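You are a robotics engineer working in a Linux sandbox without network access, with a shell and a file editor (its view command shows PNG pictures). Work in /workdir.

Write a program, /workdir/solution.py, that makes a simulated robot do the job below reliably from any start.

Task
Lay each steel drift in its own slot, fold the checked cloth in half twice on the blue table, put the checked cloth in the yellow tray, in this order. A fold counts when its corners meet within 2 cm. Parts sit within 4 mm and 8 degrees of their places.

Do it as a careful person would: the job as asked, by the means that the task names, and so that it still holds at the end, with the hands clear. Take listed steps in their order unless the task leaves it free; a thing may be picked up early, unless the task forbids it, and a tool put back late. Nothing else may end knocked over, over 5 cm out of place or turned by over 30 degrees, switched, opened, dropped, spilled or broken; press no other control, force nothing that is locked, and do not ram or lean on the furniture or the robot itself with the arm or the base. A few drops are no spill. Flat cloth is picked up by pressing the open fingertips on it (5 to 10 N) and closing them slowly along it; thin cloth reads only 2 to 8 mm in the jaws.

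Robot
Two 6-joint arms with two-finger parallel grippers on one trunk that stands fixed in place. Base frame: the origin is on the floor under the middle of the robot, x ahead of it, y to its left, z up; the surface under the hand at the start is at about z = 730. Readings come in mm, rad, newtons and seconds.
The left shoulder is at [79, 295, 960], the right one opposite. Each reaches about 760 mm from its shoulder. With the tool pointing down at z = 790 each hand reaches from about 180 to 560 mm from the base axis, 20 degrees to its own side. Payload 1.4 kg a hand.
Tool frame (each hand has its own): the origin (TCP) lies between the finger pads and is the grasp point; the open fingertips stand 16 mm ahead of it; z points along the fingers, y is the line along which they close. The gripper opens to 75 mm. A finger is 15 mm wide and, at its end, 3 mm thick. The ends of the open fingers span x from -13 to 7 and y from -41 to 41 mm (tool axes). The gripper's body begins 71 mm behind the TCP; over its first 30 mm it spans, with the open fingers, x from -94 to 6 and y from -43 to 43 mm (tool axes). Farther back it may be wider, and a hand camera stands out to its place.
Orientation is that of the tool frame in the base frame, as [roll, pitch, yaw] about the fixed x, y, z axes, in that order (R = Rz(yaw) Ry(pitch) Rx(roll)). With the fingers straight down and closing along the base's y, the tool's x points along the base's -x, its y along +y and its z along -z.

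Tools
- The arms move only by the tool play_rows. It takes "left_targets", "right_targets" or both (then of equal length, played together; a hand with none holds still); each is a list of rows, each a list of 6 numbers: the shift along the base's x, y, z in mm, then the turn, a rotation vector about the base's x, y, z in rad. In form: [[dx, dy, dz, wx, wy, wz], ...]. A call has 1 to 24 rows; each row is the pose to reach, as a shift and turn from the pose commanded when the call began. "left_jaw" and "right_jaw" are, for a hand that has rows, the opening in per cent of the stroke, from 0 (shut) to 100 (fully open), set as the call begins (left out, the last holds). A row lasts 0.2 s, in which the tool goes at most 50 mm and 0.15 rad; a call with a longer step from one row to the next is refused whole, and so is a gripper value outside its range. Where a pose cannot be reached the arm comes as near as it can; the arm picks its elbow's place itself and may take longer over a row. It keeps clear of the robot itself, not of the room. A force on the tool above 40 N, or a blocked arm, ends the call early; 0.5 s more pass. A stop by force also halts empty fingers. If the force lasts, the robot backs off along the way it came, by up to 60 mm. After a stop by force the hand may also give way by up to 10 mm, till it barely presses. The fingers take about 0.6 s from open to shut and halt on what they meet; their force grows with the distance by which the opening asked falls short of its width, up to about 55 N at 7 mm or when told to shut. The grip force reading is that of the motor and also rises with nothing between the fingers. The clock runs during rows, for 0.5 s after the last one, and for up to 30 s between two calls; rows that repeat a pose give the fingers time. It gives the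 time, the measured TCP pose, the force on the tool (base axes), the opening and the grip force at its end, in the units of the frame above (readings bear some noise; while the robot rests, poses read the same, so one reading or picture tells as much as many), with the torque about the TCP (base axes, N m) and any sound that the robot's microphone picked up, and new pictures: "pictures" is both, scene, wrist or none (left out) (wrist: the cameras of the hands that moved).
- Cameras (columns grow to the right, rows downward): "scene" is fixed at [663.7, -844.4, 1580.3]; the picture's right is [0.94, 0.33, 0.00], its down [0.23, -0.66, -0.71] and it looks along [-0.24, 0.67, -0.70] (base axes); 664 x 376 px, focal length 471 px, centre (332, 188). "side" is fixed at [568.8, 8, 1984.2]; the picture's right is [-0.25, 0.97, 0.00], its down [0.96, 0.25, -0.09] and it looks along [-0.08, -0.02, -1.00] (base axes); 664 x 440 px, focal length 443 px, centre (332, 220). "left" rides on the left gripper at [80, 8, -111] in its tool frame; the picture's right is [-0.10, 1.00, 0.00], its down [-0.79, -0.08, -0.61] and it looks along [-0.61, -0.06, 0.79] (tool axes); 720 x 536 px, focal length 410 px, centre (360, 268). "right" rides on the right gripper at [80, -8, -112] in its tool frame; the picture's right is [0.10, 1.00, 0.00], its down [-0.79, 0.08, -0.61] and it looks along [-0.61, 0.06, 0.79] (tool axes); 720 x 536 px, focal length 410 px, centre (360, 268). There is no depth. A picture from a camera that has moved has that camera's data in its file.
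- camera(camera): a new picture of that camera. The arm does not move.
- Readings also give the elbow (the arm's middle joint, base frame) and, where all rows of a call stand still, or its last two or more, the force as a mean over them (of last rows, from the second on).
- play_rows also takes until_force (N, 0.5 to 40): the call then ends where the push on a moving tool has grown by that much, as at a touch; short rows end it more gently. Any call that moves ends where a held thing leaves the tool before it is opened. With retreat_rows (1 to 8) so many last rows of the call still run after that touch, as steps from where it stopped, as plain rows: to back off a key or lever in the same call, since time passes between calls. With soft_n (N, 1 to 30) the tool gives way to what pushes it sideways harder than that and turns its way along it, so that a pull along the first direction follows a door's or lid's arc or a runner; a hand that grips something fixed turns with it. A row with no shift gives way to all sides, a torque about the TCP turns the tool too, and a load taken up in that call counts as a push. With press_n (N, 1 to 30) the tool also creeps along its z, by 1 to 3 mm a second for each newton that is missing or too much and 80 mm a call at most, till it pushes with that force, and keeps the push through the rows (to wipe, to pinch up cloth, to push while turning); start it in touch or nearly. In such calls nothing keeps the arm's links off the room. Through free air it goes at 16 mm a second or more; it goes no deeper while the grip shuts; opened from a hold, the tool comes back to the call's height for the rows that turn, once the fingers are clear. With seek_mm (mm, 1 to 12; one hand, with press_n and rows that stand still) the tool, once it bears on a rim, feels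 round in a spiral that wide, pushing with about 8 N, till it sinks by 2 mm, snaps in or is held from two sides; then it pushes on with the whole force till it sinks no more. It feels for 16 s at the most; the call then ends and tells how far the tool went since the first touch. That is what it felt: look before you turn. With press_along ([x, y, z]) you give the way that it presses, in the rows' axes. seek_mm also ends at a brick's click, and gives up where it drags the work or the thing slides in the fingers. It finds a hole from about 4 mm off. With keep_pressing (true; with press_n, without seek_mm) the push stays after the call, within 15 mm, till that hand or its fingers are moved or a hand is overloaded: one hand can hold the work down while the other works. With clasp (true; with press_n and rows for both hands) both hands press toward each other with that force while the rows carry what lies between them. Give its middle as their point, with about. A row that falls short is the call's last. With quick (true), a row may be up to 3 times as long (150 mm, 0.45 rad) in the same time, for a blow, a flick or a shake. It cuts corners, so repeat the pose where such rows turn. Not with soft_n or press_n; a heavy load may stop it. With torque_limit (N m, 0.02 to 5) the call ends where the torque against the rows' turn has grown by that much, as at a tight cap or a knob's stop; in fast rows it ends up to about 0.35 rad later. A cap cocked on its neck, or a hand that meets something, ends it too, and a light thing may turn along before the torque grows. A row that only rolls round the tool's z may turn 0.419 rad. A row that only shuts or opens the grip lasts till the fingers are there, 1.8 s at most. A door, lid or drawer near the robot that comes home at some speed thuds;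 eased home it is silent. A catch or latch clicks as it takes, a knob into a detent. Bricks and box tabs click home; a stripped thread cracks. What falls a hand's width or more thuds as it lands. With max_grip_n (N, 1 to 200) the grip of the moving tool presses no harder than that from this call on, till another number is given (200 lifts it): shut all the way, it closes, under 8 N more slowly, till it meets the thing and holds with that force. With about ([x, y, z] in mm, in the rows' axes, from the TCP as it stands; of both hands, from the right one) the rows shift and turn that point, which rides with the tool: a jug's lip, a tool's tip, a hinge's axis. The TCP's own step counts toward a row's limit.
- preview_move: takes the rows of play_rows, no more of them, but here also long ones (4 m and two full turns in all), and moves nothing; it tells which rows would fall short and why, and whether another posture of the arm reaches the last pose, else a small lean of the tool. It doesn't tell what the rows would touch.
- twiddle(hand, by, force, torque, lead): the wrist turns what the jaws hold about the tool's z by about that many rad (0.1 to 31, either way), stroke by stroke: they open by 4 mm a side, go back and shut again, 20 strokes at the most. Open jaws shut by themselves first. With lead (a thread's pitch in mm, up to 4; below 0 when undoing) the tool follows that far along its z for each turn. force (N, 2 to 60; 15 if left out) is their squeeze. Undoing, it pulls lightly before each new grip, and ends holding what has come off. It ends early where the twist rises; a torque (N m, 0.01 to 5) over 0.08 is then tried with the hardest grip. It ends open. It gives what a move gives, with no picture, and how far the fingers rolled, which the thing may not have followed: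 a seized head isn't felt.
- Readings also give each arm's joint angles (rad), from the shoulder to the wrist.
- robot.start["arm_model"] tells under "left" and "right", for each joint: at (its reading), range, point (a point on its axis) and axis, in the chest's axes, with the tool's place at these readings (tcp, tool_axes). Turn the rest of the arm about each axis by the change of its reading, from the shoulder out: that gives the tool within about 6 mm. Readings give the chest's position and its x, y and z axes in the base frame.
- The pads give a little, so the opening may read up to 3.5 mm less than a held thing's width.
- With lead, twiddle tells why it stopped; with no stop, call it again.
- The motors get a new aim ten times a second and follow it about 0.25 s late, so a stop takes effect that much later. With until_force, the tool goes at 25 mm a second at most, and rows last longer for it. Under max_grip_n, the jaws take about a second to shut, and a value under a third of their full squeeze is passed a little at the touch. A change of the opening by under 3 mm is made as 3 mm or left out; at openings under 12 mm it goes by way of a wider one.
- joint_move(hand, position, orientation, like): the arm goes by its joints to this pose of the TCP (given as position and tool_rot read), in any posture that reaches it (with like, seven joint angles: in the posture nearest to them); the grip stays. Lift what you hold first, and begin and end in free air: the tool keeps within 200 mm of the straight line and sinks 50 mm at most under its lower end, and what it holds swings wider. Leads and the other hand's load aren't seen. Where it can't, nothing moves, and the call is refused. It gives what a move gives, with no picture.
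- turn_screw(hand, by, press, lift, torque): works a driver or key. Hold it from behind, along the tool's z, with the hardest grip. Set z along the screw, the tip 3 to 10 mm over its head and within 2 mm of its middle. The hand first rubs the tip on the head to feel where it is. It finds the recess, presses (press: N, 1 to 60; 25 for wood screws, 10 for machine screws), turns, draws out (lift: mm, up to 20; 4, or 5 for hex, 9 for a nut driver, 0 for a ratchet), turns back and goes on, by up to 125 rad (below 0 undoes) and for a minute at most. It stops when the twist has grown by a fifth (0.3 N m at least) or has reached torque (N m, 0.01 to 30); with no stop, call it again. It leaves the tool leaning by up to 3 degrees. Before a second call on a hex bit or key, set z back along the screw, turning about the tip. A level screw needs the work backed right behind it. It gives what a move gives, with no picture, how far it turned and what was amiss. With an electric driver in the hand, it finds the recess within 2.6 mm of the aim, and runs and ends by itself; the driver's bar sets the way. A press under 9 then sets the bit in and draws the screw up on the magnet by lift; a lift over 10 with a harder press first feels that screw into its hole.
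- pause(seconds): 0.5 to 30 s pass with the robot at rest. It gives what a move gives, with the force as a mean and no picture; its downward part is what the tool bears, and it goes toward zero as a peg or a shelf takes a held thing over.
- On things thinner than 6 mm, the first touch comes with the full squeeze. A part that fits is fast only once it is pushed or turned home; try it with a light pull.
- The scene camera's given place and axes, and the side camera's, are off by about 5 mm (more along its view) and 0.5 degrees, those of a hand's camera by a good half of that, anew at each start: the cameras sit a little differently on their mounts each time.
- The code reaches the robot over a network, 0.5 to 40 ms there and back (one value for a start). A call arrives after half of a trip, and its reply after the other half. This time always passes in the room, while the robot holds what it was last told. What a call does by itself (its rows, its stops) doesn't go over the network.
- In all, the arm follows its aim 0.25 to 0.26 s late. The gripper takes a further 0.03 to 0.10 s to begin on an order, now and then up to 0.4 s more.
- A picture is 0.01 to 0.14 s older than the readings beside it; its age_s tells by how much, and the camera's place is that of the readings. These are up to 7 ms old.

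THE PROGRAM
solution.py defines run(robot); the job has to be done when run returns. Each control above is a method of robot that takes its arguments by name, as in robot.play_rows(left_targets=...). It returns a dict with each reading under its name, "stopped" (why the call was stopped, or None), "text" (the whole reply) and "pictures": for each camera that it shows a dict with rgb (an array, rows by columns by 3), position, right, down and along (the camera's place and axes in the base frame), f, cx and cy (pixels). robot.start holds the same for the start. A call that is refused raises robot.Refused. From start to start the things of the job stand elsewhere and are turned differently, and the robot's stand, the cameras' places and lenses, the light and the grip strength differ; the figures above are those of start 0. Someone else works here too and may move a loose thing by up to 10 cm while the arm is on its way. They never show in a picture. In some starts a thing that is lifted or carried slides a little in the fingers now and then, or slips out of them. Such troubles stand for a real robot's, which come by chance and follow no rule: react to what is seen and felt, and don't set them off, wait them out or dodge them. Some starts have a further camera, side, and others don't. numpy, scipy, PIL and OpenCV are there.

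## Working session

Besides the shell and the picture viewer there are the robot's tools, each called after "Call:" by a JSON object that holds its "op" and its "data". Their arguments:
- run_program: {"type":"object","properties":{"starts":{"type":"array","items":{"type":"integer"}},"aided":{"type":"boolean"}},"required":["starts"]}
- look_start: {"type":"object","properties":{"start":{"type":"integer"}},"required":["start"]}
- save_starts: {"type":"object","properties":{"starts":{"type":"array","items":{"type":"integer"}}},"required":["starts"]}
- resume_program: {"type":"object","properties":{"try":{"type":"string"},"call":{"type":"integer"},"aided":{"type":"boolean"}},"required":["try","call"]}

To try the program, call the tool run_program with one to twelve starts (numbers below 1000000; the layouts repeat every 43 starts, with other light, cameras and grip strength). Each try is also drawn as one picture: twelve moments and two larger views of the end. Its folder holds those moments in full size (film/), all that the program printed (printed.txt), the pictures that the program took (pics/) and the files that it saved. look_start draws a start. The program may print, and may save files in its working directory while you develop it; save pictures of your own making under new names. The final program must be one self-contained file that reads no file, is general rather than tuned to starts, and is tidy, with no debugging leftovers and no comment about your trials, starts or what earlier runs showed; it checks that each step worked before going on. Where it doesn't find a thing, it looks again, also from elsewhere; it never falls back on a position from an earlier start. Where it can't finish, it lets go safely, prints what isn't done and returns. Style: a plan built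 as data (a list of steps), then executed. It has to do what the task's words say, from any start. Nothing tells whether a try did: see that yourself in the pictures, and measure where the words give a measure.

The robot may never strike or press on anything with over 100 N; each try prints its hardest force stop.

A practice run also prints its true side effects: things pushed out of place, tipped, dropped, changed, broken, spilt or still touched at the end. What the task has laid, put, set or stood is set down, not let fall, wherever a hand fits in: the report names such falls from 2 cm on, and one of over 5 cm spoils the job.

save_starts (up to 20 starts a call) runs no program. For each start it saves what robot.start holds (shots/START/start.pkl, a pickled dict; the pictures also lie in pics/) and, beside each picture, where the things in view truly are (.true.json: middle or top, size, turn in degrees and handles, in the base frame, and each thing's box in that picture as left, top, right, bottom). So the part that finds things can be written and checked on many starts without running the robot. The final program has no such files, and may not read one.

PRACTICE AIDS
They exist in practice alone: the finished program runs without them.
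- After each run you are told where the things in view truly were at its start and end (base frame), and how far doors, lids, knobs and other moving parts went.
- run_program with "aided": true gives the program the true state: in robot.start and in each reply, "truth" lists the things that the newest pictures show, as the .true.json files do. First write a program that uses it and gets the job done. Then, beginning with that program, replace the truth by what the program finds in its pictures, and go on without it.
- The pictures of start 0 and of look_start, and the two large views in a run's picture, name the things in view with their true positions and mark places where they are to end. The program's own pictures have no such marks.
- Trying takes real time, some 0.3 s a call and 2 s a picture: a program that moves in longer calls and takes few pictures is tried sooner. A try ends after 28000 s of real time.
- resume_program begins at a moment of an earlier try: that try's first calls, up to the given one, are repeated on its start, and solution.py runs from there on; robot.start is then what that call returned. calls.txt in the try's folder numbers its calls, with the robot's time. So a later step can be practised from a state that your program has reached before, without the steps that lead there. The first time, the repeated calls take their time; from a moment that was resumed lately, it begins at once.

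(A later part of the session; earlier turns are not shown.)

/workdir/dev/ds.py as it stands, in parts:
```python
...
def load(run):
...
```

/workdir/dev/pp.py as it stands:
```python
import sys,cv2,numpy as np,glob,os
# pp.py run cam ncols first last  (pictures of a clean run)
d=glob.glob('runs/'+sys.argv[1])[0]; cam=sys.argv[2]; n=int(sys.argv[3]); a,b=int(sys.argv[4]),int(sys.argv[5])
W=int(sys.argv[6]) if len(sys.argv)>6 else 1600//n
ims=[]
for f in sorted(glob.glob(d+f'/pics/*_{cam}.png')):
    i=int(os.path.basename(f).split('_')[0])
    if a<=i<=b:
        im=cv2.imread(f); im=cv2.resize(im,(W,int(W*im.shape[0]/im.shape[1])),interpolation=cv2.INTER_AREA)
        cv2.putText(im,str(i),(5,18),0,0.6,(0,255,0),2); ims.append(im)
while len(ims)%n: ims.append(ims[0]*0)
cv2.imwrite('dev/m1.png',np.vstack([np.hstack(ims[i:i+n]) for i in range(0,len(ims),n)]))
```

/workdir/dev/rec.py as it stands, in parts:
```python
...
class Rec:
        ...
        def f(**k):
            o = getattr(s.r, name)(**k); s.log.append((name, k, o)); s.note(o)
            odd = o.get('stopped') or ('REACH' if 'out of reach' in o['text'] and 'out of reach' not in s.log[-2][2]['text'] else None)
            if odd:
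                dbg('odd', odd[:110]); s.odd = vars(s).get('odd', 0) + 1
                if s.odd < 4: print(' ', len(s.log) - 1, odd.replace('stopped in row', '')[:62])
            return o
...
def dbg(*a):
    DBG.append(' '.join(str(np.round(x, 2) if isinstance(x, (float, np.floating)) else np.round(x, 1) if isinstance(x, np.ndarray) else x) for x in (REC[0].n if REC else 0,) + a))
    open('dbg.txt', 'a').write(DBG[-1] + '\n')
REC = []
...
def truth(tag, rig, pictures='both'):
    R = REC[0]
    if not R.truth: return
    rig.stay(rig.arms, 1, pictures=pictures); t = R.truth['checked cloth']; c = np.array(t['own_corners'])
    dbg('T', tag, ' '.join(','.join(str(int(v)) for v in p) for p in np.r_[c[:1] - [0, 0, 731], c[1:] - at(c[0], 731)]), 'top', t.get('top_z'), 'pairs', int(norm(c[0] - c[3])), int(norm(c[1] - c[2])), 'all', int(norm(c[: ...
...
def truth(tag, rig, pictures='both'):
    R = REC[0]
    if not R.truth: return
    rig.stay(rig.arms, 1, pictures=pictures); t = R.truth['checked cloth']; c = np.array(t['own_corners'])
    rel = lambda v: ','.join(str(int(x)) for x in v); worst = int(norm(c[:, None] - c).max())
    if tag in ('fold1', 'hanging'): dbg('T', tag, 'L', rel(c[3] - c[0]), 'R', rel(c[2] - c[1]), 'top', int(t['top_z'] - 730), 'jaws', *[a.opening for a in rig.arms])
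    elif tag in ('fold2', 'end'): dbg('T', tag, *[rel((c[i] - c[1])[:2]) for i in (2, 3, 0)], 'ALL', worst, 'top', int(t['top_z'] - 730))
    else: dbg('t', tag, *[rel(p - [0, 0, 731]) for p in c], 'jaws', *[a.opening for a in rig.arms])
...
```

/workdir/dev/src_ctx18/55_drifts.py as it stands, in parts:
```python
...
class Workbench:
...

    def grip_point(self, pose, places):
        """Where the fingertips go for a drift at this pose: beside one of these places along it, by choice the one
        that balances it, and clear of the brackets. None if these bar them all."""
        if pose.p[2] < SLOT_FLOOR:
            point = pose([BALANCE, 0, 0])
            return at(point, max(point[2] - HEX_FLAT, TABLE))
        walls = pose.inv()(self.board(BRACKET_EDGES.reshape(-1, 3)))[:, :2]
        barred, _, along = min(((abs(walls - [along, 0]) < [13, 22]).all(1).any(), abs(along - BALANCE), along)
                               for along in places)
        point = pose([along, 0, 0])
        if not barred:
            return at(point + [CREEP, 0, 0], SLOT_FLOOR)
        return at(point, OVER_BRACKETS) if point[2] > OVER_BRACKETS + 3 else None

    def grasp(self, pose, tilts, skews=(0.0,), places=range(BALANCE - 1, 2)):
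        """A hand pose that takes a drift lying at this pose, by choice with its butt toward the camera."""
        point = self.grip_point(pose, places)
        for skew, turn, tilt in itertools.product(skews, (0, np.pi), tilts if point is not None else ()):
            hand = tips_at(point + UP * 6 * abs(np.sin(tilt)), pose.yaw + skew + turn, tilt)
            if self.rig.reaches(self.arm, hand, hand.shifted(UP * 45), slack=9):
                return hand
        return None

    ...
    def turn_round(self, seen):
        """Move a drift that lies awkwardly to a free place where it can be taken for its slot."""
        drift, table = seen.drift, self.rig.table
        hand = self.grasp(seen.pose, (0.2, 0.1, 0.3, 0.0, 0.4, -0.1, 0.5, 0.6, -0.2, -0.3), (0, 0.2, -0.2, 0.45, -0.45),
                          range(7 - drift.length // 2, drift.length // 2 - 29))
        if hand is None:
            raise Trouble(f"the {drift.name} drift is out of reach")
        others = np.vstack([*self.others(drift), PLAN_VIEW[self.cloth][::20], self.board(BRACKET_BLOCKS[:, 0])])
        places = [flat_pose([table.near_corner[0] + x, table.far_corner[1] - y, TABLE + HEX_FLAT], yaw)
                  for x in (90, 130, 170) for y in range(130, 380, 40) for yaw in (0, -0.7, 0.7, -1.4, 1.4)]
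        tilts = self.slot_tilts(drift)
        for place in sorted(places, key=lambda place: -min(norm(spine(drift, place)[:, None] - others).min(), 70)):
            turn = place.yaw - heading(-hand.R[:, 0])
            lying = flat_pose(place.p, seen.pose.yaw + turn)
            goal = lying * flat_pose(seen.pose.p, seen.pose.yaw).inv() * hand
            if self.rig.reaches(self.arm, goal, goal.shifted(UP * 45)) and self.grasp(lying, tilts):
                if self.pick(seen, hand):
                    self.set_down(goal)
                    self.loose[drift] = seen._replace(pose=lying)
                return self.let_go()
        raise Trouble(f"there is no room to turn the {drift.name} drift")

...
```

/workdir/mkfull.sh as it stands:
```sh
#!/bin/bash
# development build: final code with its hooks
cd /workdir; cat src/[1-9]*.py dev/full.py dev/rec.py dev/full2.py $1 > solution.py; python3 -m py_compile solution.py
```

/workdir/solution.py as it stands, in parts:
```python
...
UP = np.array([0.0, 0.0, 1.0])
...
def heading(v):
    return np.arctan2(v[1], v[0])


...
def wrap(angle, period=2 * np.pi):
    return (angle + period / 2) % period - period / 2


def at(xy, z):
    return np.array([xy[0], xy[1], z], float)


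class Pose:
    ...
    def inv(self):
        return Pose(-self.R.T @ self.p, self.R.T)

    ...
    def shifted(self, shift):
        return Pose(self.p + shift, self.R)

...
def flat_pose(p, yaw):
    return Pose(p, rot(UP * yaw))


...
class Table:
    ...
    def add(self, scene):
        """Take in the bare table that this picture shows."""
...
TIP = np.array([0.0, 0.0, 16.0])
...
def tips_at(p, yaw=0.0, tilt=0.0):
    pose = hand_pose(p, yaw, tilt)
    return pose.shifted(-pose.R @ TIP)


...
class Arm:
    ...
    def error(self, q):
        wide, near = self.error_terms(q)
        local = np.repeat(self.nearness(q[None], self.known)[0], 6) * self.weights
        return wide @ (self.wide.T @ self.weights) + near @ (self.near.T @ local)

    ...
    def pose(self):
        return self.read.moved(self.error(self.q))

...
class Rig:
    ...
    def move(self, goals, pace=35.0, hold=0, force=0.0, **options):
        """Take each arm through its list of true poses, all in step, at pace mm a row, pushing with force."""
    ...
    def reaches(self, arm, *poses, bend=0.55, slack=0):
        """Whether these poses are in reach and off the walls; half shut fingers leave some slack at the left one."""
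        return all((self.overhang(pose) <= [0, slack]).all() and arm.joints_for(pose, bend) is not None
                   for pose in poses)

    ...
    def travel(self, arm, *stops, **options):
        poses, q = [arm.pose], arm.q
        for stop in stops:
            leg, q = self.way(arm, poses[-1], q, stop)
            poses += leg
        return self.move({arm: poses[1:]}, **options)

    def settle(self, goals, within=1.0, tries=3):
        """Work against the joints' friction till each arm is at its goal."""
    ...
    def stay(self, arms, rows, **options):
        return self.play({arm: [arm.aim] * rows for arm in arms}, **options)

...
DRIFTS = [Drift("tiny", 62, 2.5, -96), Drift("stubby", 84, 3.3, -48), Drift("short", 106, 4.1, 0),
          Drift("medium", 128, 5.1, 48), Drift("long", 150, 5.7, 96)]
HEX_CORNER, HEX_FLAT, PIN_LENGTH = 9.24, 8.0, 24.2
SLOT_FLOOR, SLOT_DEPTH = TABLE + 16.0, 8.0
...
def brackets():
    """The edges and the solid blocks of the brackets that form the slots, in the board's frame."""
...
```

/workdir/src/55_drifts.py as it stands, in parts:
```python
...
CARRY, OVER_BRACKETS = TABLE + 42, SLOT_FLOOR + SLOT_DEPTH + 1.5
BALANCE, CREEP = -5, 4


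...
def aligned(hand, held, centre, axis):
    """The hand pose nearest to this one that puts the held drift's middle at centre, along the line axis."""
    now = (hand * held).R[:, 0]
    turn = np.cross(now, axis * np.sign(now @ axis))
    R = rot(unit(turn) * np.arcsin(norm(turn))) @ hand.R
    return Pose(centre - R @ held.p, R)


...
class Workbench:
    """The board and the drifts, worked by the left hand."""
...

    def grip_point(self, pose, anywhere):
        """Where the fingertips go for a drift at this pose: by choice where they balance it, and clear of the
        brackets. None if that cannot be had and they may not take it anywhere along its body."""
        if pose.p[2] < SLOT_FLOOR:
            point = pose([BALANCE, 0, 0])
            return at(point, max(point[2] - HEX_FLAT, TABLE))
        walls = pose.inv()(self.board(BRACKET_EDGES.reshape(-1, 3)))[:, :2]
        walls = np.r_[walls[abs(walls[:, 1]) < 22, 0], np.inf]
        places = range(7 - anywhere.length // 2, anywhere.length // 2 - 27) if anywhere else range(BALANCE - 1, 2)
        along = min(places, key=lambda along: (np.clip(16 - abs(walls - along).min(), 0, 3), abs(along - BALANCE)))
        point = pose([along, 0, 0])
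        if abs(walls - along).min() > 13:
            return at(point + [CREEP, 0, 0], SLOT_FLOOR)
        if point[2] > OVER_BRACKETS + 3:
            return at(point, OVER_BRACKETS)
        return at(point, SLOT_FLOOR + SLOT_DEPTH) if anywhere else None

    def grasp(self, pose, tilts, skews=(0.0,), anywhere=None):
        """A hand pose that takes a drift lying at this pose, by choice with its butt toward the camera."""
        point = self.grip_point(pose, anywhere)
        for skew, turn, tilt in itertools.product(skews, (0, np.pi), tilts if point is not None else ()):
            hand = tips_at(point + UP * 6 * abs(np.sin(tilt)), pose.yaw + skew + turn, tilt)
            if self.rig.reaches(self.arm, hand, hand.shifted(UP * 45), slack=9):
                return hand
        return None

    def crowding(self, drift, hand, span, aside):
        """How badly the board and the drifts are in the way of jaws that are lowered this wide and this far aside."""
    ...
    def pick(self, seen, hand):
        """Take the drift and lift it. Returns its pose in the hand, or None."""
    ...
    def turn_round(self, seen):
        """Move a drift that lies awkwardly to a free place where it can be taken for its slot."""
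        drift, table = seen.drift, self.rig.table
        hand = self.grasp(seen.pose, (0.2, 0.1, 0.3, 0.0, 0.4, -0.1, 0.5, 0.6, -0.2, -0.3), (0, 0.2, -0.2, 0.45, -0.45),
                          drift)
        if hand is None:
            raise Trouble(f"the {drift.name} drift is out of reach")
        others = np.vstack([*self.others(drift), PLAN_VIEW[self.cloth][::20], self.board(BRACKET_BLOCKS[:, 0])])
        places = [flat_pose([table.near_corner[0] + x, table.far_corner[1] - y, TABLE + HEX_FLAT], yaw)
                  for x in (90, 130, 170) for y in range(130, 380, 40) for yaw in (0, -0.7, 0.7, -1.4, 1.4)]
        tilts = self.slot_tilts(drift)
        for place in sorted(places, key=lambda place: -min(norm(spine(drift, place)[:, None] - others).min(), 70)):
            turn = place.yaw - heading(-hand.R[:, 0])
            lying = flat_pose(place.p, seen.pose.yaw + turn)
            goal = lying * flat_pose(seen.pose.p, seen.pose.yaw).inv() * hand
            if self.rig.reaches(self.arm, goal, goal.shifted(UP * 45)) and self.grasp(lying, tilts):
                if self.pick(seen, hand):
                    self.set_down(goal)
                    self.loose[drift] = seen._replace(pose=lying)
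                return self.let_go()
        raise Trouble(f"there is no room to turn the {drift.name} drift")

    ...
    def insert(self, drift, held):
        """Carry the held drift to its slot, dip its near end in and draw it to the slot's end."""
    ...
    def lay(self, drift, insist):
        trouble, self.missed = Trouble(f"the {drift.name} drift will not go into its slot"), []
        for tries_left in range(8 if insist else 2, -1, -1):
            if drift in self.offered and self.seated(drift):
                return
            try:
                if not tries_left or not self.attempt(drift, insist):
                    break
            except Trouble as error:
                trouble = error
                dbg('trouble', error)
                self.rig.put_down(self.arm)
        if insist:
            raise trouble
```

```bash
cd /workdir && python3 - <<'E'
def sub(f,a,b):
    s=open(f).read()
    assert s.count(a)==1,(f,a,s.count(a))
    open(f,'w').write(s.replace(a,b))
d='src/55_drifts.py'
sub(d,'''    def grip_point(self, pose, anywhere):
        """Where the fingertips go for a drift at this pose: by choice where they balance it, and clear of the
        brackets. None if that cannot be had and they may not take it anywhere along its body."""
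''','''    def grip_point(self, pose, places):
        """Where the fingertips go for a drift at this pose: beside one of these places along it, by choice clear of
        the brackets and where they balance it. None if the brackets bar a good grip, where one is asked for."""
''')
sub(d,'''        places = range(7 - anywhere.length // 2, anywhere.length // 2 - 27) if anywhere else range(BALANCE - 1, 2)
''','')
sub(d,'return at(point, SLOT_FLOOR + SLOT_DEPTH) if anywhere else None','return None if places is GOOD_GRIPS else at(point, SLOT_FLOOR + SLOT_DEPTH)')
sub(d,'skews=(0.0,), anywhere=None):','skews=(0.0,), places=GOOD_GRIPS):')
sub(d,'self.grip_point(pose, anywhere)','self.grip_point(pose, places)')
sub(d,'''                          drift)''','''                          range(7 - drift.length // 2, drift.length // 2 - 29))''')
sub(d,'BALANCE, CREEP = -5, 4\n','BALANCE, GOOD_GRIPS, CREEP = -5, range(-6, 2), 4\n')
sub(d,'''                if self.pick(seen, hand):
''','''                dbg('round', drift.name, self.board.inv()(seen.pose.p), self.board.inv()(hand(TIP)))
                if self.pick(seen, hand):
                    dbg('round picked', self.arm.opening)
''')
sub(d,"dbg('trouble', error)","dbg('T trouble', error, [(f.name, f.lineno) for f in traceback.extract_tb(error.__traceback__)][1:])")
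E
cat > dev/x7.py <<'E'
SKIP = range(12, 17)
import random
_ins = Workbench.insert; _done = set()
def _ins2(s, drift, held):
    rig, arm = s.rig, s.arm
    if drift not in _done and len(_done) < 3 and drift.name != 'long' and random.random() < 0.6:
        _done.add(drift)
        lane = random.choice([y for y in (72, 24, -24, -72) if y > drift.slot])
        x, yaw = random.uniform(-38, 25), random.choice([0, 0, 0, 0.2, -0.2])
        slot = s.board * flat_pose([x, lane, HEX_FLAT], yaw)
        hand = flat_pose([0, 0, 0], wrap(slot.yaw, np.pi) - heading(-arm.pose.R[:, 0])) * arm.pose
        g = aligned(hand, held, slot.p + UP * 17, slot.R[:, 0])
        if rig.reaches(arm, g, g.shifted(UP * 15), bend=0.4):
            rig.travel(arm, g.shifted(UP * 15), pace=25); rig.move({arm: [g]}, pace=8, hold=1); rig.settle({arm: g}, 1.0, 2)
            arm.load = 0; rig.stay([arm], 5, jaw=27, pictures='wrist')
            t = REC[0].truth.get(drift.name + ' drift', {})
            dbg('T drop', drift.name, lane, round(x), yaw, '->', s.board.inv()(np.array(t.get('middle', t.get('centre', [0, 0, 0])), float)).round())
            return False
    return _ins(s, drift, held)
Workbench.insert = _ins2
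E
./mkfull.sh dev/x7.py && python3 - <<'E'
import pickle
log=pickle.load(open('runs/121_start301/log.pkl','rb'))
print([t for t in log[0][2]['truth'] if 'drift' in t['name']][0])
E
cat > dev/t_str.py <<'E'
import sys,types,pickle,numpy as np
sys.path.insert(0,'.')
import solution as S
b=S.Workbench.__new__(S.Workbench); b.board=S.flat_pose([630,290,746],0); b.laid=[S.DRIFTS[4]]; b.last_seen={d:S.flat_pose([300,100*i,738],0) for i,d in enumerate(S.DRIFTS)}
def ch(d,hand): return min(((span, aside) for span in (40, 30, 22) for aside in range(5 - span // 2, span // 2 - 4)), key=lambda c: b.crowding(d, hand, *c))
m=S.DRIFTS[3]; pose=S.flat_pose([614,362,754],np.pi)
print(b.grip_point(pose,S.GOOD_GRIPS), b.grip_point(pose,range(-57,35)))
h=S.tips_at(b.grip_point(pose,range(-57,35)),0,0.2); print(ch(m,h))
b.laid=[S.DRIFTS[4],S.DRIFTS[3]]; print(ch(S.DRIFTS[2],h))
print(ch(m,S.tips_at([450,600,730],0,.2)), ch(m,S.tips_at([536,300,730],np.pi/2,.2)), ch(m,S.tips_at([528,300,730],np.pi/2,.2)), ch(m,S.tips_at([300,118.5,730],0,.2)))
print(b.grip_point(b.slot(m),S.GOOD_GRIPS), b.grip_point(S.flat_pose([590,362,754],0),range(-24,2)))
E
python3 dev/t_str.py
```

```text
{'name': 'long drift', 'centre': [384.0, 187.0, 738.0], 'size': [150.0, 18.0, 16.0], 'yaw': 103.0, 'tilt': 0, 'foot_top_z': [730.0, 746.0]}
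None [632. 362. 746.]
(40, -9)
(22, 0)
(40, 0) (40, 15) (40, 10) (40, 12)
[632. 338. 746.] [585. 362. 754.]
```

Call:
{"op": "run_program", "data": {"starts": [469,434,438,442,463,445,447,464,430,450,453,471], "aided": true}}

```text
start 469: the program ran to its end; ended at 331 s after 185 calls; force stops 0; side effects: none; picture: runs/137_start469/film.png
truly, at the start (base frame, mm): long drift middle [409.0, 303.0, 738.0], turned -87.0 degrees; medium drift middle [454.0, 397.0, 738.0], turned -86.0 degrees; short drift middle [362.0, 357.0, 738.0], turned -83.0 degrees; stubby drift middle [501.0, 365.0, 738.0], turned -80.0 degrees; tiny drift middle [521.0, 165.0, 738.0], turned -79.0 degrees; checked cloth middle [580.0, -30.0, 731.0], its own corners [[409.0, 111.0, 731.0], [442.0, -203.0, 731.0], [755.0, -171.0, 731.0], [722.0, 143.0, 731.0]], 100% lying open; blue table top [595.0, 35.0, 730.0], turned -90.0 degrees; yellow tray top [592.0, -336.0, 734.0], turned -89.0 degrees
truly, at the end (base frame, mm): long drift middle [630.0, 387.0, 754.0], turned 0.0 degrees; medium drift middle [629.0, 338.0, 754.0], turned 180.0 degrees; short drift middle [629.0, 289.0, 754.0], turned 0.0 degrees; stubby drift middle [629.0, 241.0, 754.0], turned 0.0 degrees; tiny drift middle [629.0, 194.0, 754.0], turned 0.0 degrees; checked cloth middle [580.0, -30.0, 731.0], its own corners [[409.0, 111.0, 731.0], [442.0, -203.0, 731.0], [755.0, -171.0, 731.0], [722.0, 143.0, 731.0]], 100% lying open; blue table top [595.0, 35.0, 730.0], turned -90.0 degrees; yellow tray top [592.0, -336.0, 734.0], turned -89.0 degrees; yellow tray middle [592.0, -336.0, 745.0], turned -89.0 degrees
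The drifts lie in their slots, and the folded cloth lies in the tray.
68 drop medium 72 -19 -0.2 -> [-17.  75.   8.]

start 434: the program ran to its end; ended at 444 s after 237 calls; force stops 0; side effects: none; picture: runs/137_start434/film.png
truly, at the start (base frame, mm): long drift middle [403.0, 308.0, 738.0], turned -96.0 degrees; medium drift middle [344.0, 189.0, 738.0], turned 101.0 degrees; short drift middle [450.0, 251.0, 738.0], turned -94.0 degrees; stubby drift middle [485.0, 403.0, 738.0], turned 163.0 degrees; tiny drift middle [427.0, 147.0, 738.0], turned -100.0 degrees; checked cloth middle [515.0, -30.0, 731.0], its own corners [[333.0, 96.0, 731.0], [392.0, -214.0, 731.0], [700.0, -156.0, 731.0], [642.0, 155.0, 731.0]], 100% lying open; blue table top [595.0, 35.0, 730.0], turned -90.0 degrees; yellow tray top [561.0, -338.0, 734.0], turned -94.0 degrees
truly, at the end (base frame, mm): long drift middle [629.0, 387.0, 754.0], turned 0.0 degrees; medium drift middle [629.0, 337.0, 754.0], turned -180.0 degrees; short drift middle [629.0, 290.0, 754.0], turned 0.0 degrees; stubby drift middle [629.0, 241.0, 754.0], turned -179.0 degrees; tiny drift middle [629.0, 194.0, 754.0], turned 0.0 degrees; checked cloth middle [515.0, -30.0, 731.0], its own corners [[333.0, 96.0, 731.0], [392.0, -214.0, 731.0], [700.0, -156.0, 731.0], [642.0, 155.0, 731.0]], 100% lying open; blue table top [595.0, 35.0, 730.0], turned -90.0 degrees; yellow tray top [561.0, -338.0, 734.0], turned -94.0 degrees; yellow tray middle [561.0, -338.0, 745.0], turned -94.0 degrees
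  64  4 (left hand): the held thing left the tool; the commanded po
  134  5 (left hand): the held thing left the tool; the commanded po
The drifts lie in their slots, and the folded cloth lies in the tray.
113 drop short 72 -14 0.2 -> [-27.  71.   8.]

start 438: the program ran to its end; ended at 270 s after 150 calls; force stops 0; side effects: none; picture: runs/137_start438/film.png
truly, at the start (base frame, mm): long drift middle [410.0, 238.0, 738.0], turned -99.0 degrees; medium drift middle [327.0, 251.0, 738.0], turned 115.0 degrees; short drift middle [457.0, 286.0, 738.0], turned -91.0 degrees; stubby drift middle [421.0, 416.0, 738.0], turned -23.0 degrees; tiny drift middle [497.0, 164.0, 738.0], turned -122.0 degrees; checked cloth middle [562.0, -28.0, 731.0], its own corners [[402.0, 125.0, 731.0], [412.0, -190.0, 731.0], [725.0, -181.0, 731.0], [717.0, 134.0, 731.0]], 100% lying open; blue table top [595.0, 35.0, 730.0], turned -90.0 degrees; yellow tray top [587.0, -342.0, 734.0], turned -79.0 degrees; yellow tray middle [587.0, -342.0, 745.0], turned -79.0 degrees
truly, at the end (base frame, mm): long drift middle [629.0, 386.0, 754.0], turned 0.0 degrees; medium drift middle [629.0, 337.0, 754.0], turned 180.0 degrees; short drift middle [629.0, 291.0, 754.0], turned 0.0 degrees; stubby drift middle [629.0, 242.0, 754.0], turned 0.0 degrees; tiny drift middle [629.0, 195.0, 754.0], turned 0.0 degrees; checked cloth middle [562.0, -28.0, 731.0], its own corners [[402.0, 125.0, 731.0], [412.0, -190.0, 731.0], [725.0, -181.0, 731.0], [717.0, 134.0, 731.0]], 100% lying open; blue table top [595.0, 35.0, 730.0], turned -90.0 degrees; yellow tray top [587.0, -342.0, 734.0], turned -79.0 degrees; yellow tray middle [587.0, -342.0, 745.0], turned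 -79.0 degrees
The drifts lie in their slots, and the folded cloth lies in the tray.

start 442: the program ran to its end; ended at 301 s after 158 calls; force stops 0; side effects: none; picture: runs/137_start442/film.png
truly, at the start (base frame, mm): long drift middle [437.0, 168.0, 738.0], turned -92.0 degrees; medium drift middle [354.0, 342.0, 738.0], turned -85.0 degrees; short drift middle [444.0, 367.0, 738.0], turned -108.0 degrees; stubby drift middle [500.0, 348.0, 738.0], turned 96.0 degrees; tiny drift middle [512.0, 120.0, 738.0], turned -132.0 degrees; checked cloth middle [602.0, -88.0, 731.0], its own corners [[433.0, 55.0, 731.0], [459.0, -252.0, 731.0], [774.0, -231.0, 731.0], [747.0, 83.0, 731.0]], 100% lying open; blue table top [595.0, -15.0, 730.0], turned -90.0 degrees; yellow tray top [562.0, -370.0, 734.0], turned -92.0 degrees
truly, at the end (base frame, mm): long drift middle [629.0, 336.0, 754.0], turned 0.0 degrees; medium drift middle [629.0, 287.0, 754.0], turned 180.0 degrees; short drift middle [629.0, 239.0, 754.0], turned -180.0 degrees; stubby drift middle [629.0, 192.0, 754.0], turned 0.0 degrees; tiny drift middle [629.0, 144.0, 754.0], turned 0.0 degrees; checked cloth middle [602.0, -88.0, 731.0], its own corners [[433.0, 55.0, 731.0], [459.0, -252.0, 731.0], [774.0, -231.0, 731.0], [747.0, 83.0, 731.0]], 100% lying open; blue table top [595.0, -15.0, 730.0], turned -90.0 degrees; yellow tray top [562.0, -370.0, 734.0], turned -92.0 degrees; yellow tray middle [562.0, -370.0, 745.0], turned -92.0 degrees; door middle [-149.0, 522.0, 999.0], turned to 0.0 degrees (shut 0.0, open 100.0)
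truly, parts that move: door turns from 0 (shut) to 100 (open) degrees: 0 at the start, 0 to 0 on the way, 0 at the end
The drifts lie in their slots, and the folded cloth lies in the tray.

start 463: the program ran to its end; ended at 328 s after 192 calls; force stops 0; side effects: none; picture: runs/137_start463/film.png
truly, at the start (base frame, mm): long drift middle [395.0, 266.0, 738.0], turned -91.0 degrees; medium drift middle [386.0, 436.0, 738.0], turned 67.0 degrees; short drift middle [496.0, 245.0, 738.0], turned -88.0 degrees; stubby drift middle [335.0, 284.0, 738.0], turned 84.0 degrees; tiny drift middle [487.0, 463.0, 738.0], turned -118.0 degrees; checked cloth middle [586.0, 34.0, 731.0], its own corners [[435.0, 196.0, 731.0], [427.0, -120.0, 731.0], [740.0, -128.0, 731.0], [750.0, 187.0, 731.0]], 100% lying open; blue table top [595.0, 85.0, 730.0], turned -90.0 degrees; yellow tray top [474.0, -305.0, 734.0], turned -86.0 degrees; yellow tray middle [474.0, -305.0, 745.0], turned -86.0 degrees
truly, at the end (base frame, mm): long drift middle [629.0, 435.0, 754.0], turned 0.0 degrees; medium drift middle [629.0, 387.0, 754.0], turned 0.0 degrees; short drift middle [629.0, 340.0, 754.0], turned 0.0 degrees; stubby drift middle [629.0, 291.0, 754.0], turned 0.0 degrees; tiny drift middle [629.0, 244.0, 754.0], turned 180.0 degrees; checked cloth middle [586.0, 34.0, 731.0], its own corners [[435.0, 196.0, 731.0], [427.0, -120.0, 731.0], [740.0, -128.0, 731.0], [750.0, 187.0, 731.0]], 100% lying open; blue table top [595.0, 85.0, 730.0], turned -90.0 degrees; yellow tray top [474.0, -305.0, 734.0], turned -86.0 degrees; yellow tray middle [474.0, -305.0, 745.0], turned -86.0 degrees
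  41  8 (left hand): the held thing left the tool; the commanded po
  123  9 (left hand): the held thing left the tool; the commanded po
The drifts lie in their slots, and the folded cloth lies in the tray.

start 445: the program ran to its end; ended at 399 s after 236 calls; force stops 0; side effects: none; picture: runs/137_start445/film.png
truly, at the start (base frame, mm): long drift middle [309.0, 207.0, 738.0], turned -90.0 degrees; medium drift middle [432.0, 151.0, 738.0], turned 84.0 degrees; short drift middle [485.0, 90.0, 738.0], turned -90.0 degrees; stubby drift middle [552.0, 370.0, 738.0], turned -169.0 degrees; tiny drift middle [386.0, 50.0, 738.0], turned -167.0 degrees; checked cloth middle [574.0, -138.0, 731.0], its own corners [[404.0, 4.0, 731.0], [435.0, -310.0, 731.0], [747.0, -280.0, 731.0], [718.0, 34.0, 731.0]], 100% lying open; blue table top [595.0, -65.0, 730.0], turned -90.0 degrees; yellow tray top [439.0, -448.0, 734.0], turned -93.0 degrees; yellow tray middle [439.0, -448.0, 745.0], turned -93.0 degrees
truly, at the end (base frame, mm): long drift middle [629.0, 286.0, 754.0], turned 0.0 degrees; medium drift middle [629.0, 238.0, 754.0], turned 0.0 degrees; short drift middle [629.0, 191.0, 754.0], turned 0.0 degrees; stubby drift middle [629.0, 142.0, 754.0], turned 179.0 degrees; tiny drift middle [629.0, 93.0, 754.0], turned 180.0 degrees; checked cloth middle [574.0, -138.0, 731.0], its own corners [[404.0, 4.0, 731.0], [435.0, -310.0, 731.0], [747.0, -280.0, 731.0], [718.0, 34.0, 731.0]], 100% lying open; blue table top [595.0, -65.0, 730.0], turned -90.0 degrees; yellow tray top [439.0, -448.0, 734.0], turned -93.0 degrees; yellow tray middle [439.0, -448.0, 745.0], turned -93.0 degrees; door middle [-149.0, 472.0, 999.0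], turned to 0.0 degrees (shut 0.0, open 100.0)
truly, parts that move: door turns from 0 (shut) to 100 (open) degrees: 0 at the start, 0 to 0 on the way, 0 at the end
  93  1 (left hand): the held thing left the tool; the commanded po
  158  11 (left hand): the held thing left the tool; the commanded p
The drifts lie in their slots, and the folded cloth lies in the tray.
64 drop medium 72 -17 0 -> [-17.  70.   8.]

start 447: the program ran to its end; ended at 392 s after 228 calls; force stops 0; side effects: none; picture: runs/137_start447/film.png
truly, at the start (base frame, mm): long drift middle [324.0, 361.0, 738.0], turned -91.0 degrees; medium drift middle [261.0, 316.0, 738.0], turned -94.0 degrees; short drift middle [367.0, 235.0, 738.0], turned -95.0 degrees; stubby drift middle [395.0, 438.0, 738.0], turned 179.0 degrees; tiny drift middle [413.0, 190.0, 738.0], turned -90.0 degrees; checked cloth middle [479.0, -16.0, 731.0], its own corners [[310.0, 128.0, 731.0], [338.0, -187.0, 731.0], [651.0, -160.0, 731.0], [624.0, 155.0, 731.0]], 100% lying open; blue table top [495.0, 35.0, 730.0], turned -90.0 degrees; yellow tray top [390.0, -348.0, 734.0], turned -92.0 degrees; yellow tray middle [390.0, -348.0, 745.0], turned -92.0 degrees
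truly, at the end (base frame, mm): long drift middle [529.0, 386.0, 754.0], turned 0.0 degrees; medium drift middle [529.0, 337.0, 754.0], turned 0.0 degrees; short drift middle [529.0, 290.0, 754.0], turned -1.0 degrees; stubby drift middle [529.0, 241.0, 754.0], turned 180.0 degrees; tiny drift middle [529.0, 194.0, 754.0], turned 0.0 degrees; checked cloth middle [479.0, -16.0, 731.0], its own corners [[310.0, 128.0, 731.0], [338.0, -187.0, 731.0], [651.0, -160.0, 731.0], [624.0, 155.0, 731.0]], 100% lying open; blue table top [495.0, 35.0, 730.0], turned -90.0 degrees; yellow tray top [390.0, -348.0, 734.0], turned -92.0 degrees; yellow tray middle [390.0, -348.0, 745.0], turned -92.0 degrees
  192  7 (left hand): the held thing left the tool; the commanded po
The drifts lie in their slots, and the folded cloth lies in the tray.
134 drop tiny 72 20 0 -> [13. 68.  8.]

start 464: the program ran to its end; ended at 331 s after 198 calls; force stops 0; side effects: none; picture: runs/137_start464/film.png
truly, at the start (base frame, mm): long drift middle [310.0, 330.0, 738.0], turned -90.0 degrees; medium drift middle [240.0, 358.0, 738.0], turned 128.0 degrees; short drift middle [377.0, 260.0, 738.0], turned -87.0 degrees; stubby drift middle [377.0, 490.0, 738.0], turned 54.0 degrees; tiny drift middle [405.0, 380.0, 738.0], turned -31.0 degrees; checked cloth middle [426.0, 27.0, 731.0], its own corners [[253.0, 165.0, 731.0], [291.0, -148.0, 731.0], [602.0, -111.0, 731.0], [566.0, 202.0, 731.0]], 100% lying open; blue table top [495.0, 85.0, 730.0], turned -90.0 degrees; yellow tray top [400.0, -293.0, 734.0], turned -96.0 degrees; yellow tray middle [400.0, -293.0, 745.0], turned -96.0 degrees
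truly, at the end (base frame, mm): long drift middle [529.0, 435.0, 754.0], turned 0.0 degrees; medium drift middle [529.0, 388.0, 754.0], turned 0.0 degrees; short drift middle [529.0, 340.0, 754.0], turned 0.0 degrees; stubby drift middle [529.0, 292.0, 754.0], turned 0.0 degrees; tiny drift middle [529.0, 244.0, 754.0], turned 0.0 degrees; checked cloth middle [426.0, 27.0, 731.0], its own corners [[253.0, 165.0, 731.0], [291.0, -148.0, 731.0], [602.0, -111.0, 731.0], [566.0, 202.0, 731.0]], 100% lying open; blue table top [495.0, 85.0, 730.0], turned -90.0 degrees; yellow tray top [400.0, -293.0, 734.0], turned -96.0 degrees; yellow tray middle [400.0, -293.0, 745.0], turned -96.0 degrees
The drifts lie in their slots, and the folded cloth lies in the tray.
144 drop medium 72 13 0 -> [12. 67.  8.]

start 430: the program ran to its end; ended at 479 s after 276 calls; force stops 0; side effects: none; picture: runs/137_start430/film.png
truly, at the start (base frame, mm): long drift middle [384.0, 187.0, 738.0], turned 103.0 degrees; medium drift middle [362.0, 377.0, 738.0], turned -97.0 degrees; short drift middle [303.0, 168.0, 738.0], turned 123.0 degrees; stubby drift middle [432.0, 330.0, 738.0], turned -136.0 degrees; tiny drift middle [458.0, 145.0, 738.0], turned -45.0 degrees; checked cloth middle [493.0, -95.0, 731.0], its own corners [[316.0, 38.0, 731.0], [361.0, -270.0, 731.0], [673.0, -228.0, 731.0], [628.0, 84.0, 731.0]], 100% lying open; blue table top [545.0, -15.0, 730.0], turned -90.0 degrees; yellow tray top [422.0, -390.0, 734.0], turned -96.0 degrees; yellow tray middle [422.0, -390.0, 745.0], turned -96.0 degrees
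truly, at the end (base frame, mm): long drift middle [579.0, 336.0, 754.0], turned 180.0 degrees; medium drift middle [579.0, 287.0, 754.0], turned 180.0 degrees; short drift middle [579.0, 240.0, 754.0], turned 179.0 degrees; stubby drift middle [579.0, 192.0, 754.0], turned -180.0 degrees; tiny drift middle [579.0, 145.0, 754.0], turned 0.0 degrees; checked cloth middle [493.0, -95.0, 731.0], its own corners [[316.0, 38.0, 731.0], [361.0, -270.0, 731.0], [673.0, -228.0, 731.0], [628.0, 84.0, 731.0]], 100% lying open; blue table top [545.0, -15.0, 730.0], turned -90.0 degrees; yellow tray top [422.0, -390.0, 734.0], turned -96.0 degrees; yellow tray middle [422.0, -390.0, 745.0], turned -96.0 degrees
The drifts lie in their slots, and the folded cloth lies in the tray.
69 drop medium 72 -1 0 -> [-3. 71.  8.] | 114 drop short 24 -27 0 -> [-30.  22.   8.] | 139 drop stubby -24 -27 -0.2 -> [-28. -25.   8.]

start 450: the program ran to its end; ended at 327 s after 193 calls; force stops 0; side effects: none; picture: runs/137_start450/film.png
truly, at the start (base frame, mm): long drift middle [435.0, 348.0, 738.0], turned -90.0 degrees; medium drift middle [336.0, 382.0, 738.0], turned -89.0 degrees; short drift middle [396.0, 190.0, 738.0], turned 171.0 degrees; stubby drift middle [479.0, 509.0, 738.0], turned 40.0 degrees; tiny drift middle [482.0, 251.0, 738.0], turned 84.0 degrees; checked cloth middle [485.0, 15.0, 731.0], its own corners [[312.0, 153.0, 731.0], [350.0, -160.0, 731.0], [662.0, -123.0, 731.0], [625.0, 191.0, 731.0]], 100% lying open; blue table top [545.0, 85.0, 730.0], turned -90.0 degrees; yellow tray top [602.0, -293.0, 734.0], turned -91.0 degrees
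truly, at the end (base frame, mm): long drift middle [579.0, 436.0, 754.0], turned 0.0 degrees; medium drift middle [579.0, 388.0, 754.0], turned 0.0 degrees; short drift middle [579.0, 340.0, 754.0], turned 179.0 degrees; stubby drift middle [579.0, 291.0, 754.0], turned 0.0 degrees; tiny drift middle [579.0, 243.0, 754.0], turned 0.0 degrees; checked cloth middle [485.0, 15.0, 731.0], its own corners [[312.0, 153.0, 731.0], [350.0, -160.0, 731.0], [662.0, -123.0, 731.0], [625.0, 191.0, 731.0]], 100% lying open; blue table top [545.0, 85.0, 730.0], turned -90.0 degrees; yellow tray top [602.0, -293.0, 734.0], turned -91.0 degrees; yellow tray middle [602.0, -293.0, 745.0], turned -91.0 degrees
The drifts lie in their slots, and the folded cloth lies in the tray.
64 drop medium 72 6 0 -> [ 7. 71.  8.] | 129 drop stubby -24 0 0 -> [ -2. -24.   8.]

start 453: the program ran to its end; ended at 361 s after 215 calls; force stops 0; side effects: none; picture: runs/137_start453/film.png
truly, at the start (base frame, mm): long drift middle [360.0, 180.0, 738.0], turned -90.0 degrees; medium drift middle [296.0, 245.0, 738.0], turned -87.0 degrees; short drift middle [424.0, 143.0, 738.0], turned -79.0 degrees; stubby drift middle [431.0, 285.0, 738.0], turned 161.0 degrees; tiny drift middle [359.0, 59.0, 738.0], turned -1.0 degrees; checked cloth middle [464.0, -125.0, 731.0], its own corners [[308.0, 32.0, 731.0], [310.0, -283.0, 731.0], [623.0, -282.0, 731.0], [623.0, 33.0, 731.0]], 100% lying open; blue table top [545.0, -65.0, 730.0], turned -90.0 degrees; yellow tray top [386.0, -449.0, 734.0], turned -91.0 degrees; yellow tray middle [386.0, -449.0, 745.0], turned -91.0 degrees
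truly, at the end (base frame, mm): long drift middle [579.0, 287.0, 754.0], turned 0.0 degrees; medium drift middle [579.0, 238.0, 754.0], turned 0.0 degrees; short drift middle [579.0, 191.0, 754.0], turned 0.0 degrees; stubby drift middle [579.0, 143.0, 754.0], turned 180.0 degrees; tiny drift middle [579.0, 94.0, 754.0], turned 0.0 degrees; checked cloth middle [464.0, -125.0, 731.0], its own corners [[308.0, 32.0, 731.0], [310.0, -283.0, 731.0], [623.0, -282.0, 731.0], [623.0, 33.0, 731.0]], 100% lying open; blue table top [545.0, -65.0, 730.0], turned -90.0 degrees; yellow tray top [386.0, -449.0, 734.0], turned -91.0 degrees; yellow tray middle [386.0, -449.0, 745.0], turned -91.0 degrees
  168  8 (left hand): the held thing left the tool; the commanded po
The drifts lie in their slots, and the folded cloth lies in the tray.
68 drop medium 72 6 0 -> [-1. 69.  8.]

start 471: the program ran to its end; ended at 1575 s after 703 calls; force stops 0; side effects: none; picture: runs/137_start471/film.png
truly, at the start (base frame, mm): long drift middle [339.0, 342.0, 738.0], turned 76.0 degrees; medium drift middle [332.0, 123.0, 738.0], turned 155.0 degrees; short drift middle [420.0, 341.0, 738.0], turned -91.0 degrees; stubby drift middle [458.0, 232.0, 738.0], turned 85.0 degrees; tiny drift middle [454.0, 138.0, 738.0], turned -79.0 degrees; checked cloth middle [485.0, -85.0, 731.0], its own corners [[312.0, 53.0, 731.0], [350.0, -260.0, 731.0], [662.0, -223.0, 731.0], [624.0, 91.0, 731.0]], 100% lying open; blue table top [545.0, -15.0, 730.0], turned -90.0 degrees; yellow tray top [427.0, -397.0, 734.0], turned -91.0 degrees
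truly, at the end (base frame, mm): long drift middle [579.0, 337.0, 754.0], turned 0.0 degrees; medium drift middle [579.0, 287.0, 754.0], turned -180.0 degrees; short drift middle [450.0, 430.0, 738.0], turned -92.0 degrees; stubby drift middle [579.0, 193.0, 754.0], turned 0.0 degrees; tiny drift middle [545.0, 313.0, 754.0], turned 0.0 degrees; checked cloth middle [485.0, -85.0, 731.0], its own corners [[312.0, 53.0, 731.0], [350.0, -260.0, 731.0], [662.0, -223.0, 731.0], [624.0, 91.0, 731.0]], 100% lying open; blue table top [545.0, -15.0, 730.0], turned -90.0 degrees; yellow tray top [427.0, -397.0, 734.0], turned -91.0 degrees; yellow tray middle [427.0, -397.0, 745.0], turned -91.0 degrees
Could not see the short drift into its slot: the short drift is not to be found.
Not done: see the short drift into its slot; see the stubby drift into its slot; see the tiny drift into its slot; take the hands clear
66 drop medium 72 -3 0 -> [-4. 80.  8.] | 168 trouble the short drift is not to be found [('attempt', 1298), ('find', 1096)] | 199 drop tiny 72 -34 0 -> [-36.  80.   8.] | 256 trouble the tiny drift is not to be found [('attempt', 1298), ('find', 1096)] | 351 trouble the short drift is not to be found [('attempt', 1298), ('find', 1096)] | 409 trouble the short drift is not to be found [('attempt', 1298), ('find', 1096)] | 467 trouble the short drift is not to be found [('attempt', 1298), ('find', 1096)] | 525 trouble the short drift is not to be found [('attempt', 1298), ('find', 1096)] | 585 trouble the short drift is not to be found [('attempt', 1298), ('find', 1096)] | 643 trouble the short drift is not to be found [('attempt', 1298), ('find', 1096)] | 701 trouble the short drift is not to be found [('attempt', 1298), ('find', 1096)] | 701 FAILED Trouble('the short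 drift is not to be found') Traceback (most recent call last):
  File "solution.py", line 1932, in run
    action(*arguments)
    ~~~~~~^^^^^^^^^^^^
  File "solution.py", line 2066, in g
    f(*a)
    ~^^^^
  File "solution.py", line 1325, in lay
    raise trouble
  File
```

```bash
cd /workdir; cut -c1-200 runs/137_start471/dbg.txt | head -90; python3 dev/pp.py 137_start471 left 6 110 200
```

```text
20 step 0 locate the hands on the table
24 board [580.9 233.3 746. ] -0.0
24 step 1 find the board with the slots
32 survey 0 [('medium', np.float64(1.4)), ('long', np.float64(1.1)), ('short', np.float64(1.1)), ('stubby', np.float64(1.1)), ('tiny', np.float64(1.1))]
34 hover long ('long', np.float32(0.49), np.float64(0.8))
34 aside 40 0
39 high -0.54 off 2.91
39 high -0.54 off 2.91
41 picked True 17.0
43 ins long 0.58 True [ 0.4  0.2 -3.4  1.2 -0.2  0.1]
53 seated long 0.67 0.67 [-1.4 -0.3  0. ] -0.0
53 step 2 lay the long drift if it lies handy
55 hover medium ('medium', np.float32(0.57), np.float64(1.3))
55 aside 40 0
59 high -1.22 off 0.68
59 high -1.22 off 0.68
61 picked True 17.0
66 T drop medium 72 -3 0 -> [-4. 80.  8.]
77 survey 0 [('short', np.float64(1.1)), ('stubby', np.float64(1.1)), ('tiny', np.float64(1.1)), ('medium', np.float64(1.7))]
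79 hover medium ('medium', np.float32(0.73), np.float64(1.9))
79 aside 40 -10
84 high -1.07 off -1.24
84 high -1.07 off -1.24
86 picked True 17.0
88 ins medium 0.58 True [ 2.3  0.1 -2.6 -1.5 -0.9 -0.5]
98 seated medium 0.68 0.68 [-1.3  0.3  0. ] -0.0
98 step 3 lay the medium drift if it lies handy
100 hover short ('short', np.float32(0.49), np.float64(0.7))
100 aside 40 0
106 high -1.7 off -2.49
106 high -1.7 off -2.49
107 picked False 0.0
118 survey 0 [('stubby', np.float64(1.2)), ('tiny', np.float64(1.1)), ('short', np.float64(0.8))]
120 hover short None
132 survey 1 [('short', np.float64(1.0)), ('stubby', np.float64(1.2)), ('tiny', np.float64(1.4))]
134 hover short None
150 survey 2 [('short', np.float64(0.9)), ('stubby', np.float64(1.2)), ('tiny', np.float64(1.0))]
150 hover short None
166 survey 3 [('stubby', np.float64(1.0)), ('tiny', np.float64(0.7)), ('short', np.float64(0.6))]
168 hover short None
168 T trouble the short drift is not to be found [('attempt', 1298), ('find', 1096)]
168 step 4 lay the short drift if it lies handy
170 hover stubby ('stubby', np.float32(0.54), np.float64(1.1))
170 aside 40 0
173 high -1.14 off 5.17
173 high -1.14 off 5.17
175 picked True 17.0
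177 ins stubby 0.61 True [ 0.9  0.1 -1.9 -0.  -0.2  0.1]
187 seated stubby 0.73 0.73 [-1.6  0.8 -0. ] 0.0
187 step 5 lay the stubby drift if it lies handy
189 hover tiny ('tiny', np.float32(0.63), np.float64(1.5))
189 aside 40 0
192 high -1.83 off -1.44
192 high -1.83 off -1.44
194 picked True 16.6
199 T drop tiny 72 -34 0 -> [-36.  80.   8.]
210 survey 0 [('tiny', np.float64(0.8)), ('short', np.float64(0.8))]
212 hover tiny None
224 survey 1 [('short', np.float64(1.4))]
240 survey 2 [('short', np.float64(0.9))]
256 survey 3 [('short', np.float64(0.8))]
256 T trouble the tiny drift is not to be found [('attempt', 1298), ('find', 1096)]
256 step 6 lay the tiny drift if it lies handy
258 seated long 0.7 0.7 [-1.5  0.6 -0. ] -0.0
258 step 7 see the long drift into its slot
260 seated medium 0.69 0.69 [-1.3  0.3  0. ] -0.0
260 step 8 see the medium drift into its slot
262 hover short None
270 survey 0 [('tiny', np.float64(0.7)), ('short', np.float64(0.8))]
272 hover short None
284 survey 1 [('short', np.float64(1.4))]
286 hover short ('short', np.float32(0.56), np.float64(1.2))
286 aside 22 0
291 high -0.23 off 0.14
291 high -0.23 off 0.14
292 picked False 0.0
303 survey 0 [('tiny', np.float64(0.9))]
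315 survey 1 [('tiny', np.float64(1.1)), ('short', np.float64(1.0))]
317 hover short None
333 survey 2 [('short', np.float64(0.8)), ('tiny', np.float64(0.8))]
333 hover short None
349 survey 3 [('short', np.float64(0.7))]
351 hover short None
351 T trouble the short drift is not to be found [('attempt', 1298), ('find', 1096)]
359 survey 0 [('short', np.float64(0.8))]
361 hover short None
373 survey 1 [('short', np.float64(1.1)), ('tiny', np.float64(2.2))]
375 hover short None
391 survey 2 [('tiny', np.float64(0.9)), ('short', np.float64(0.8))]
391 hover short None
```

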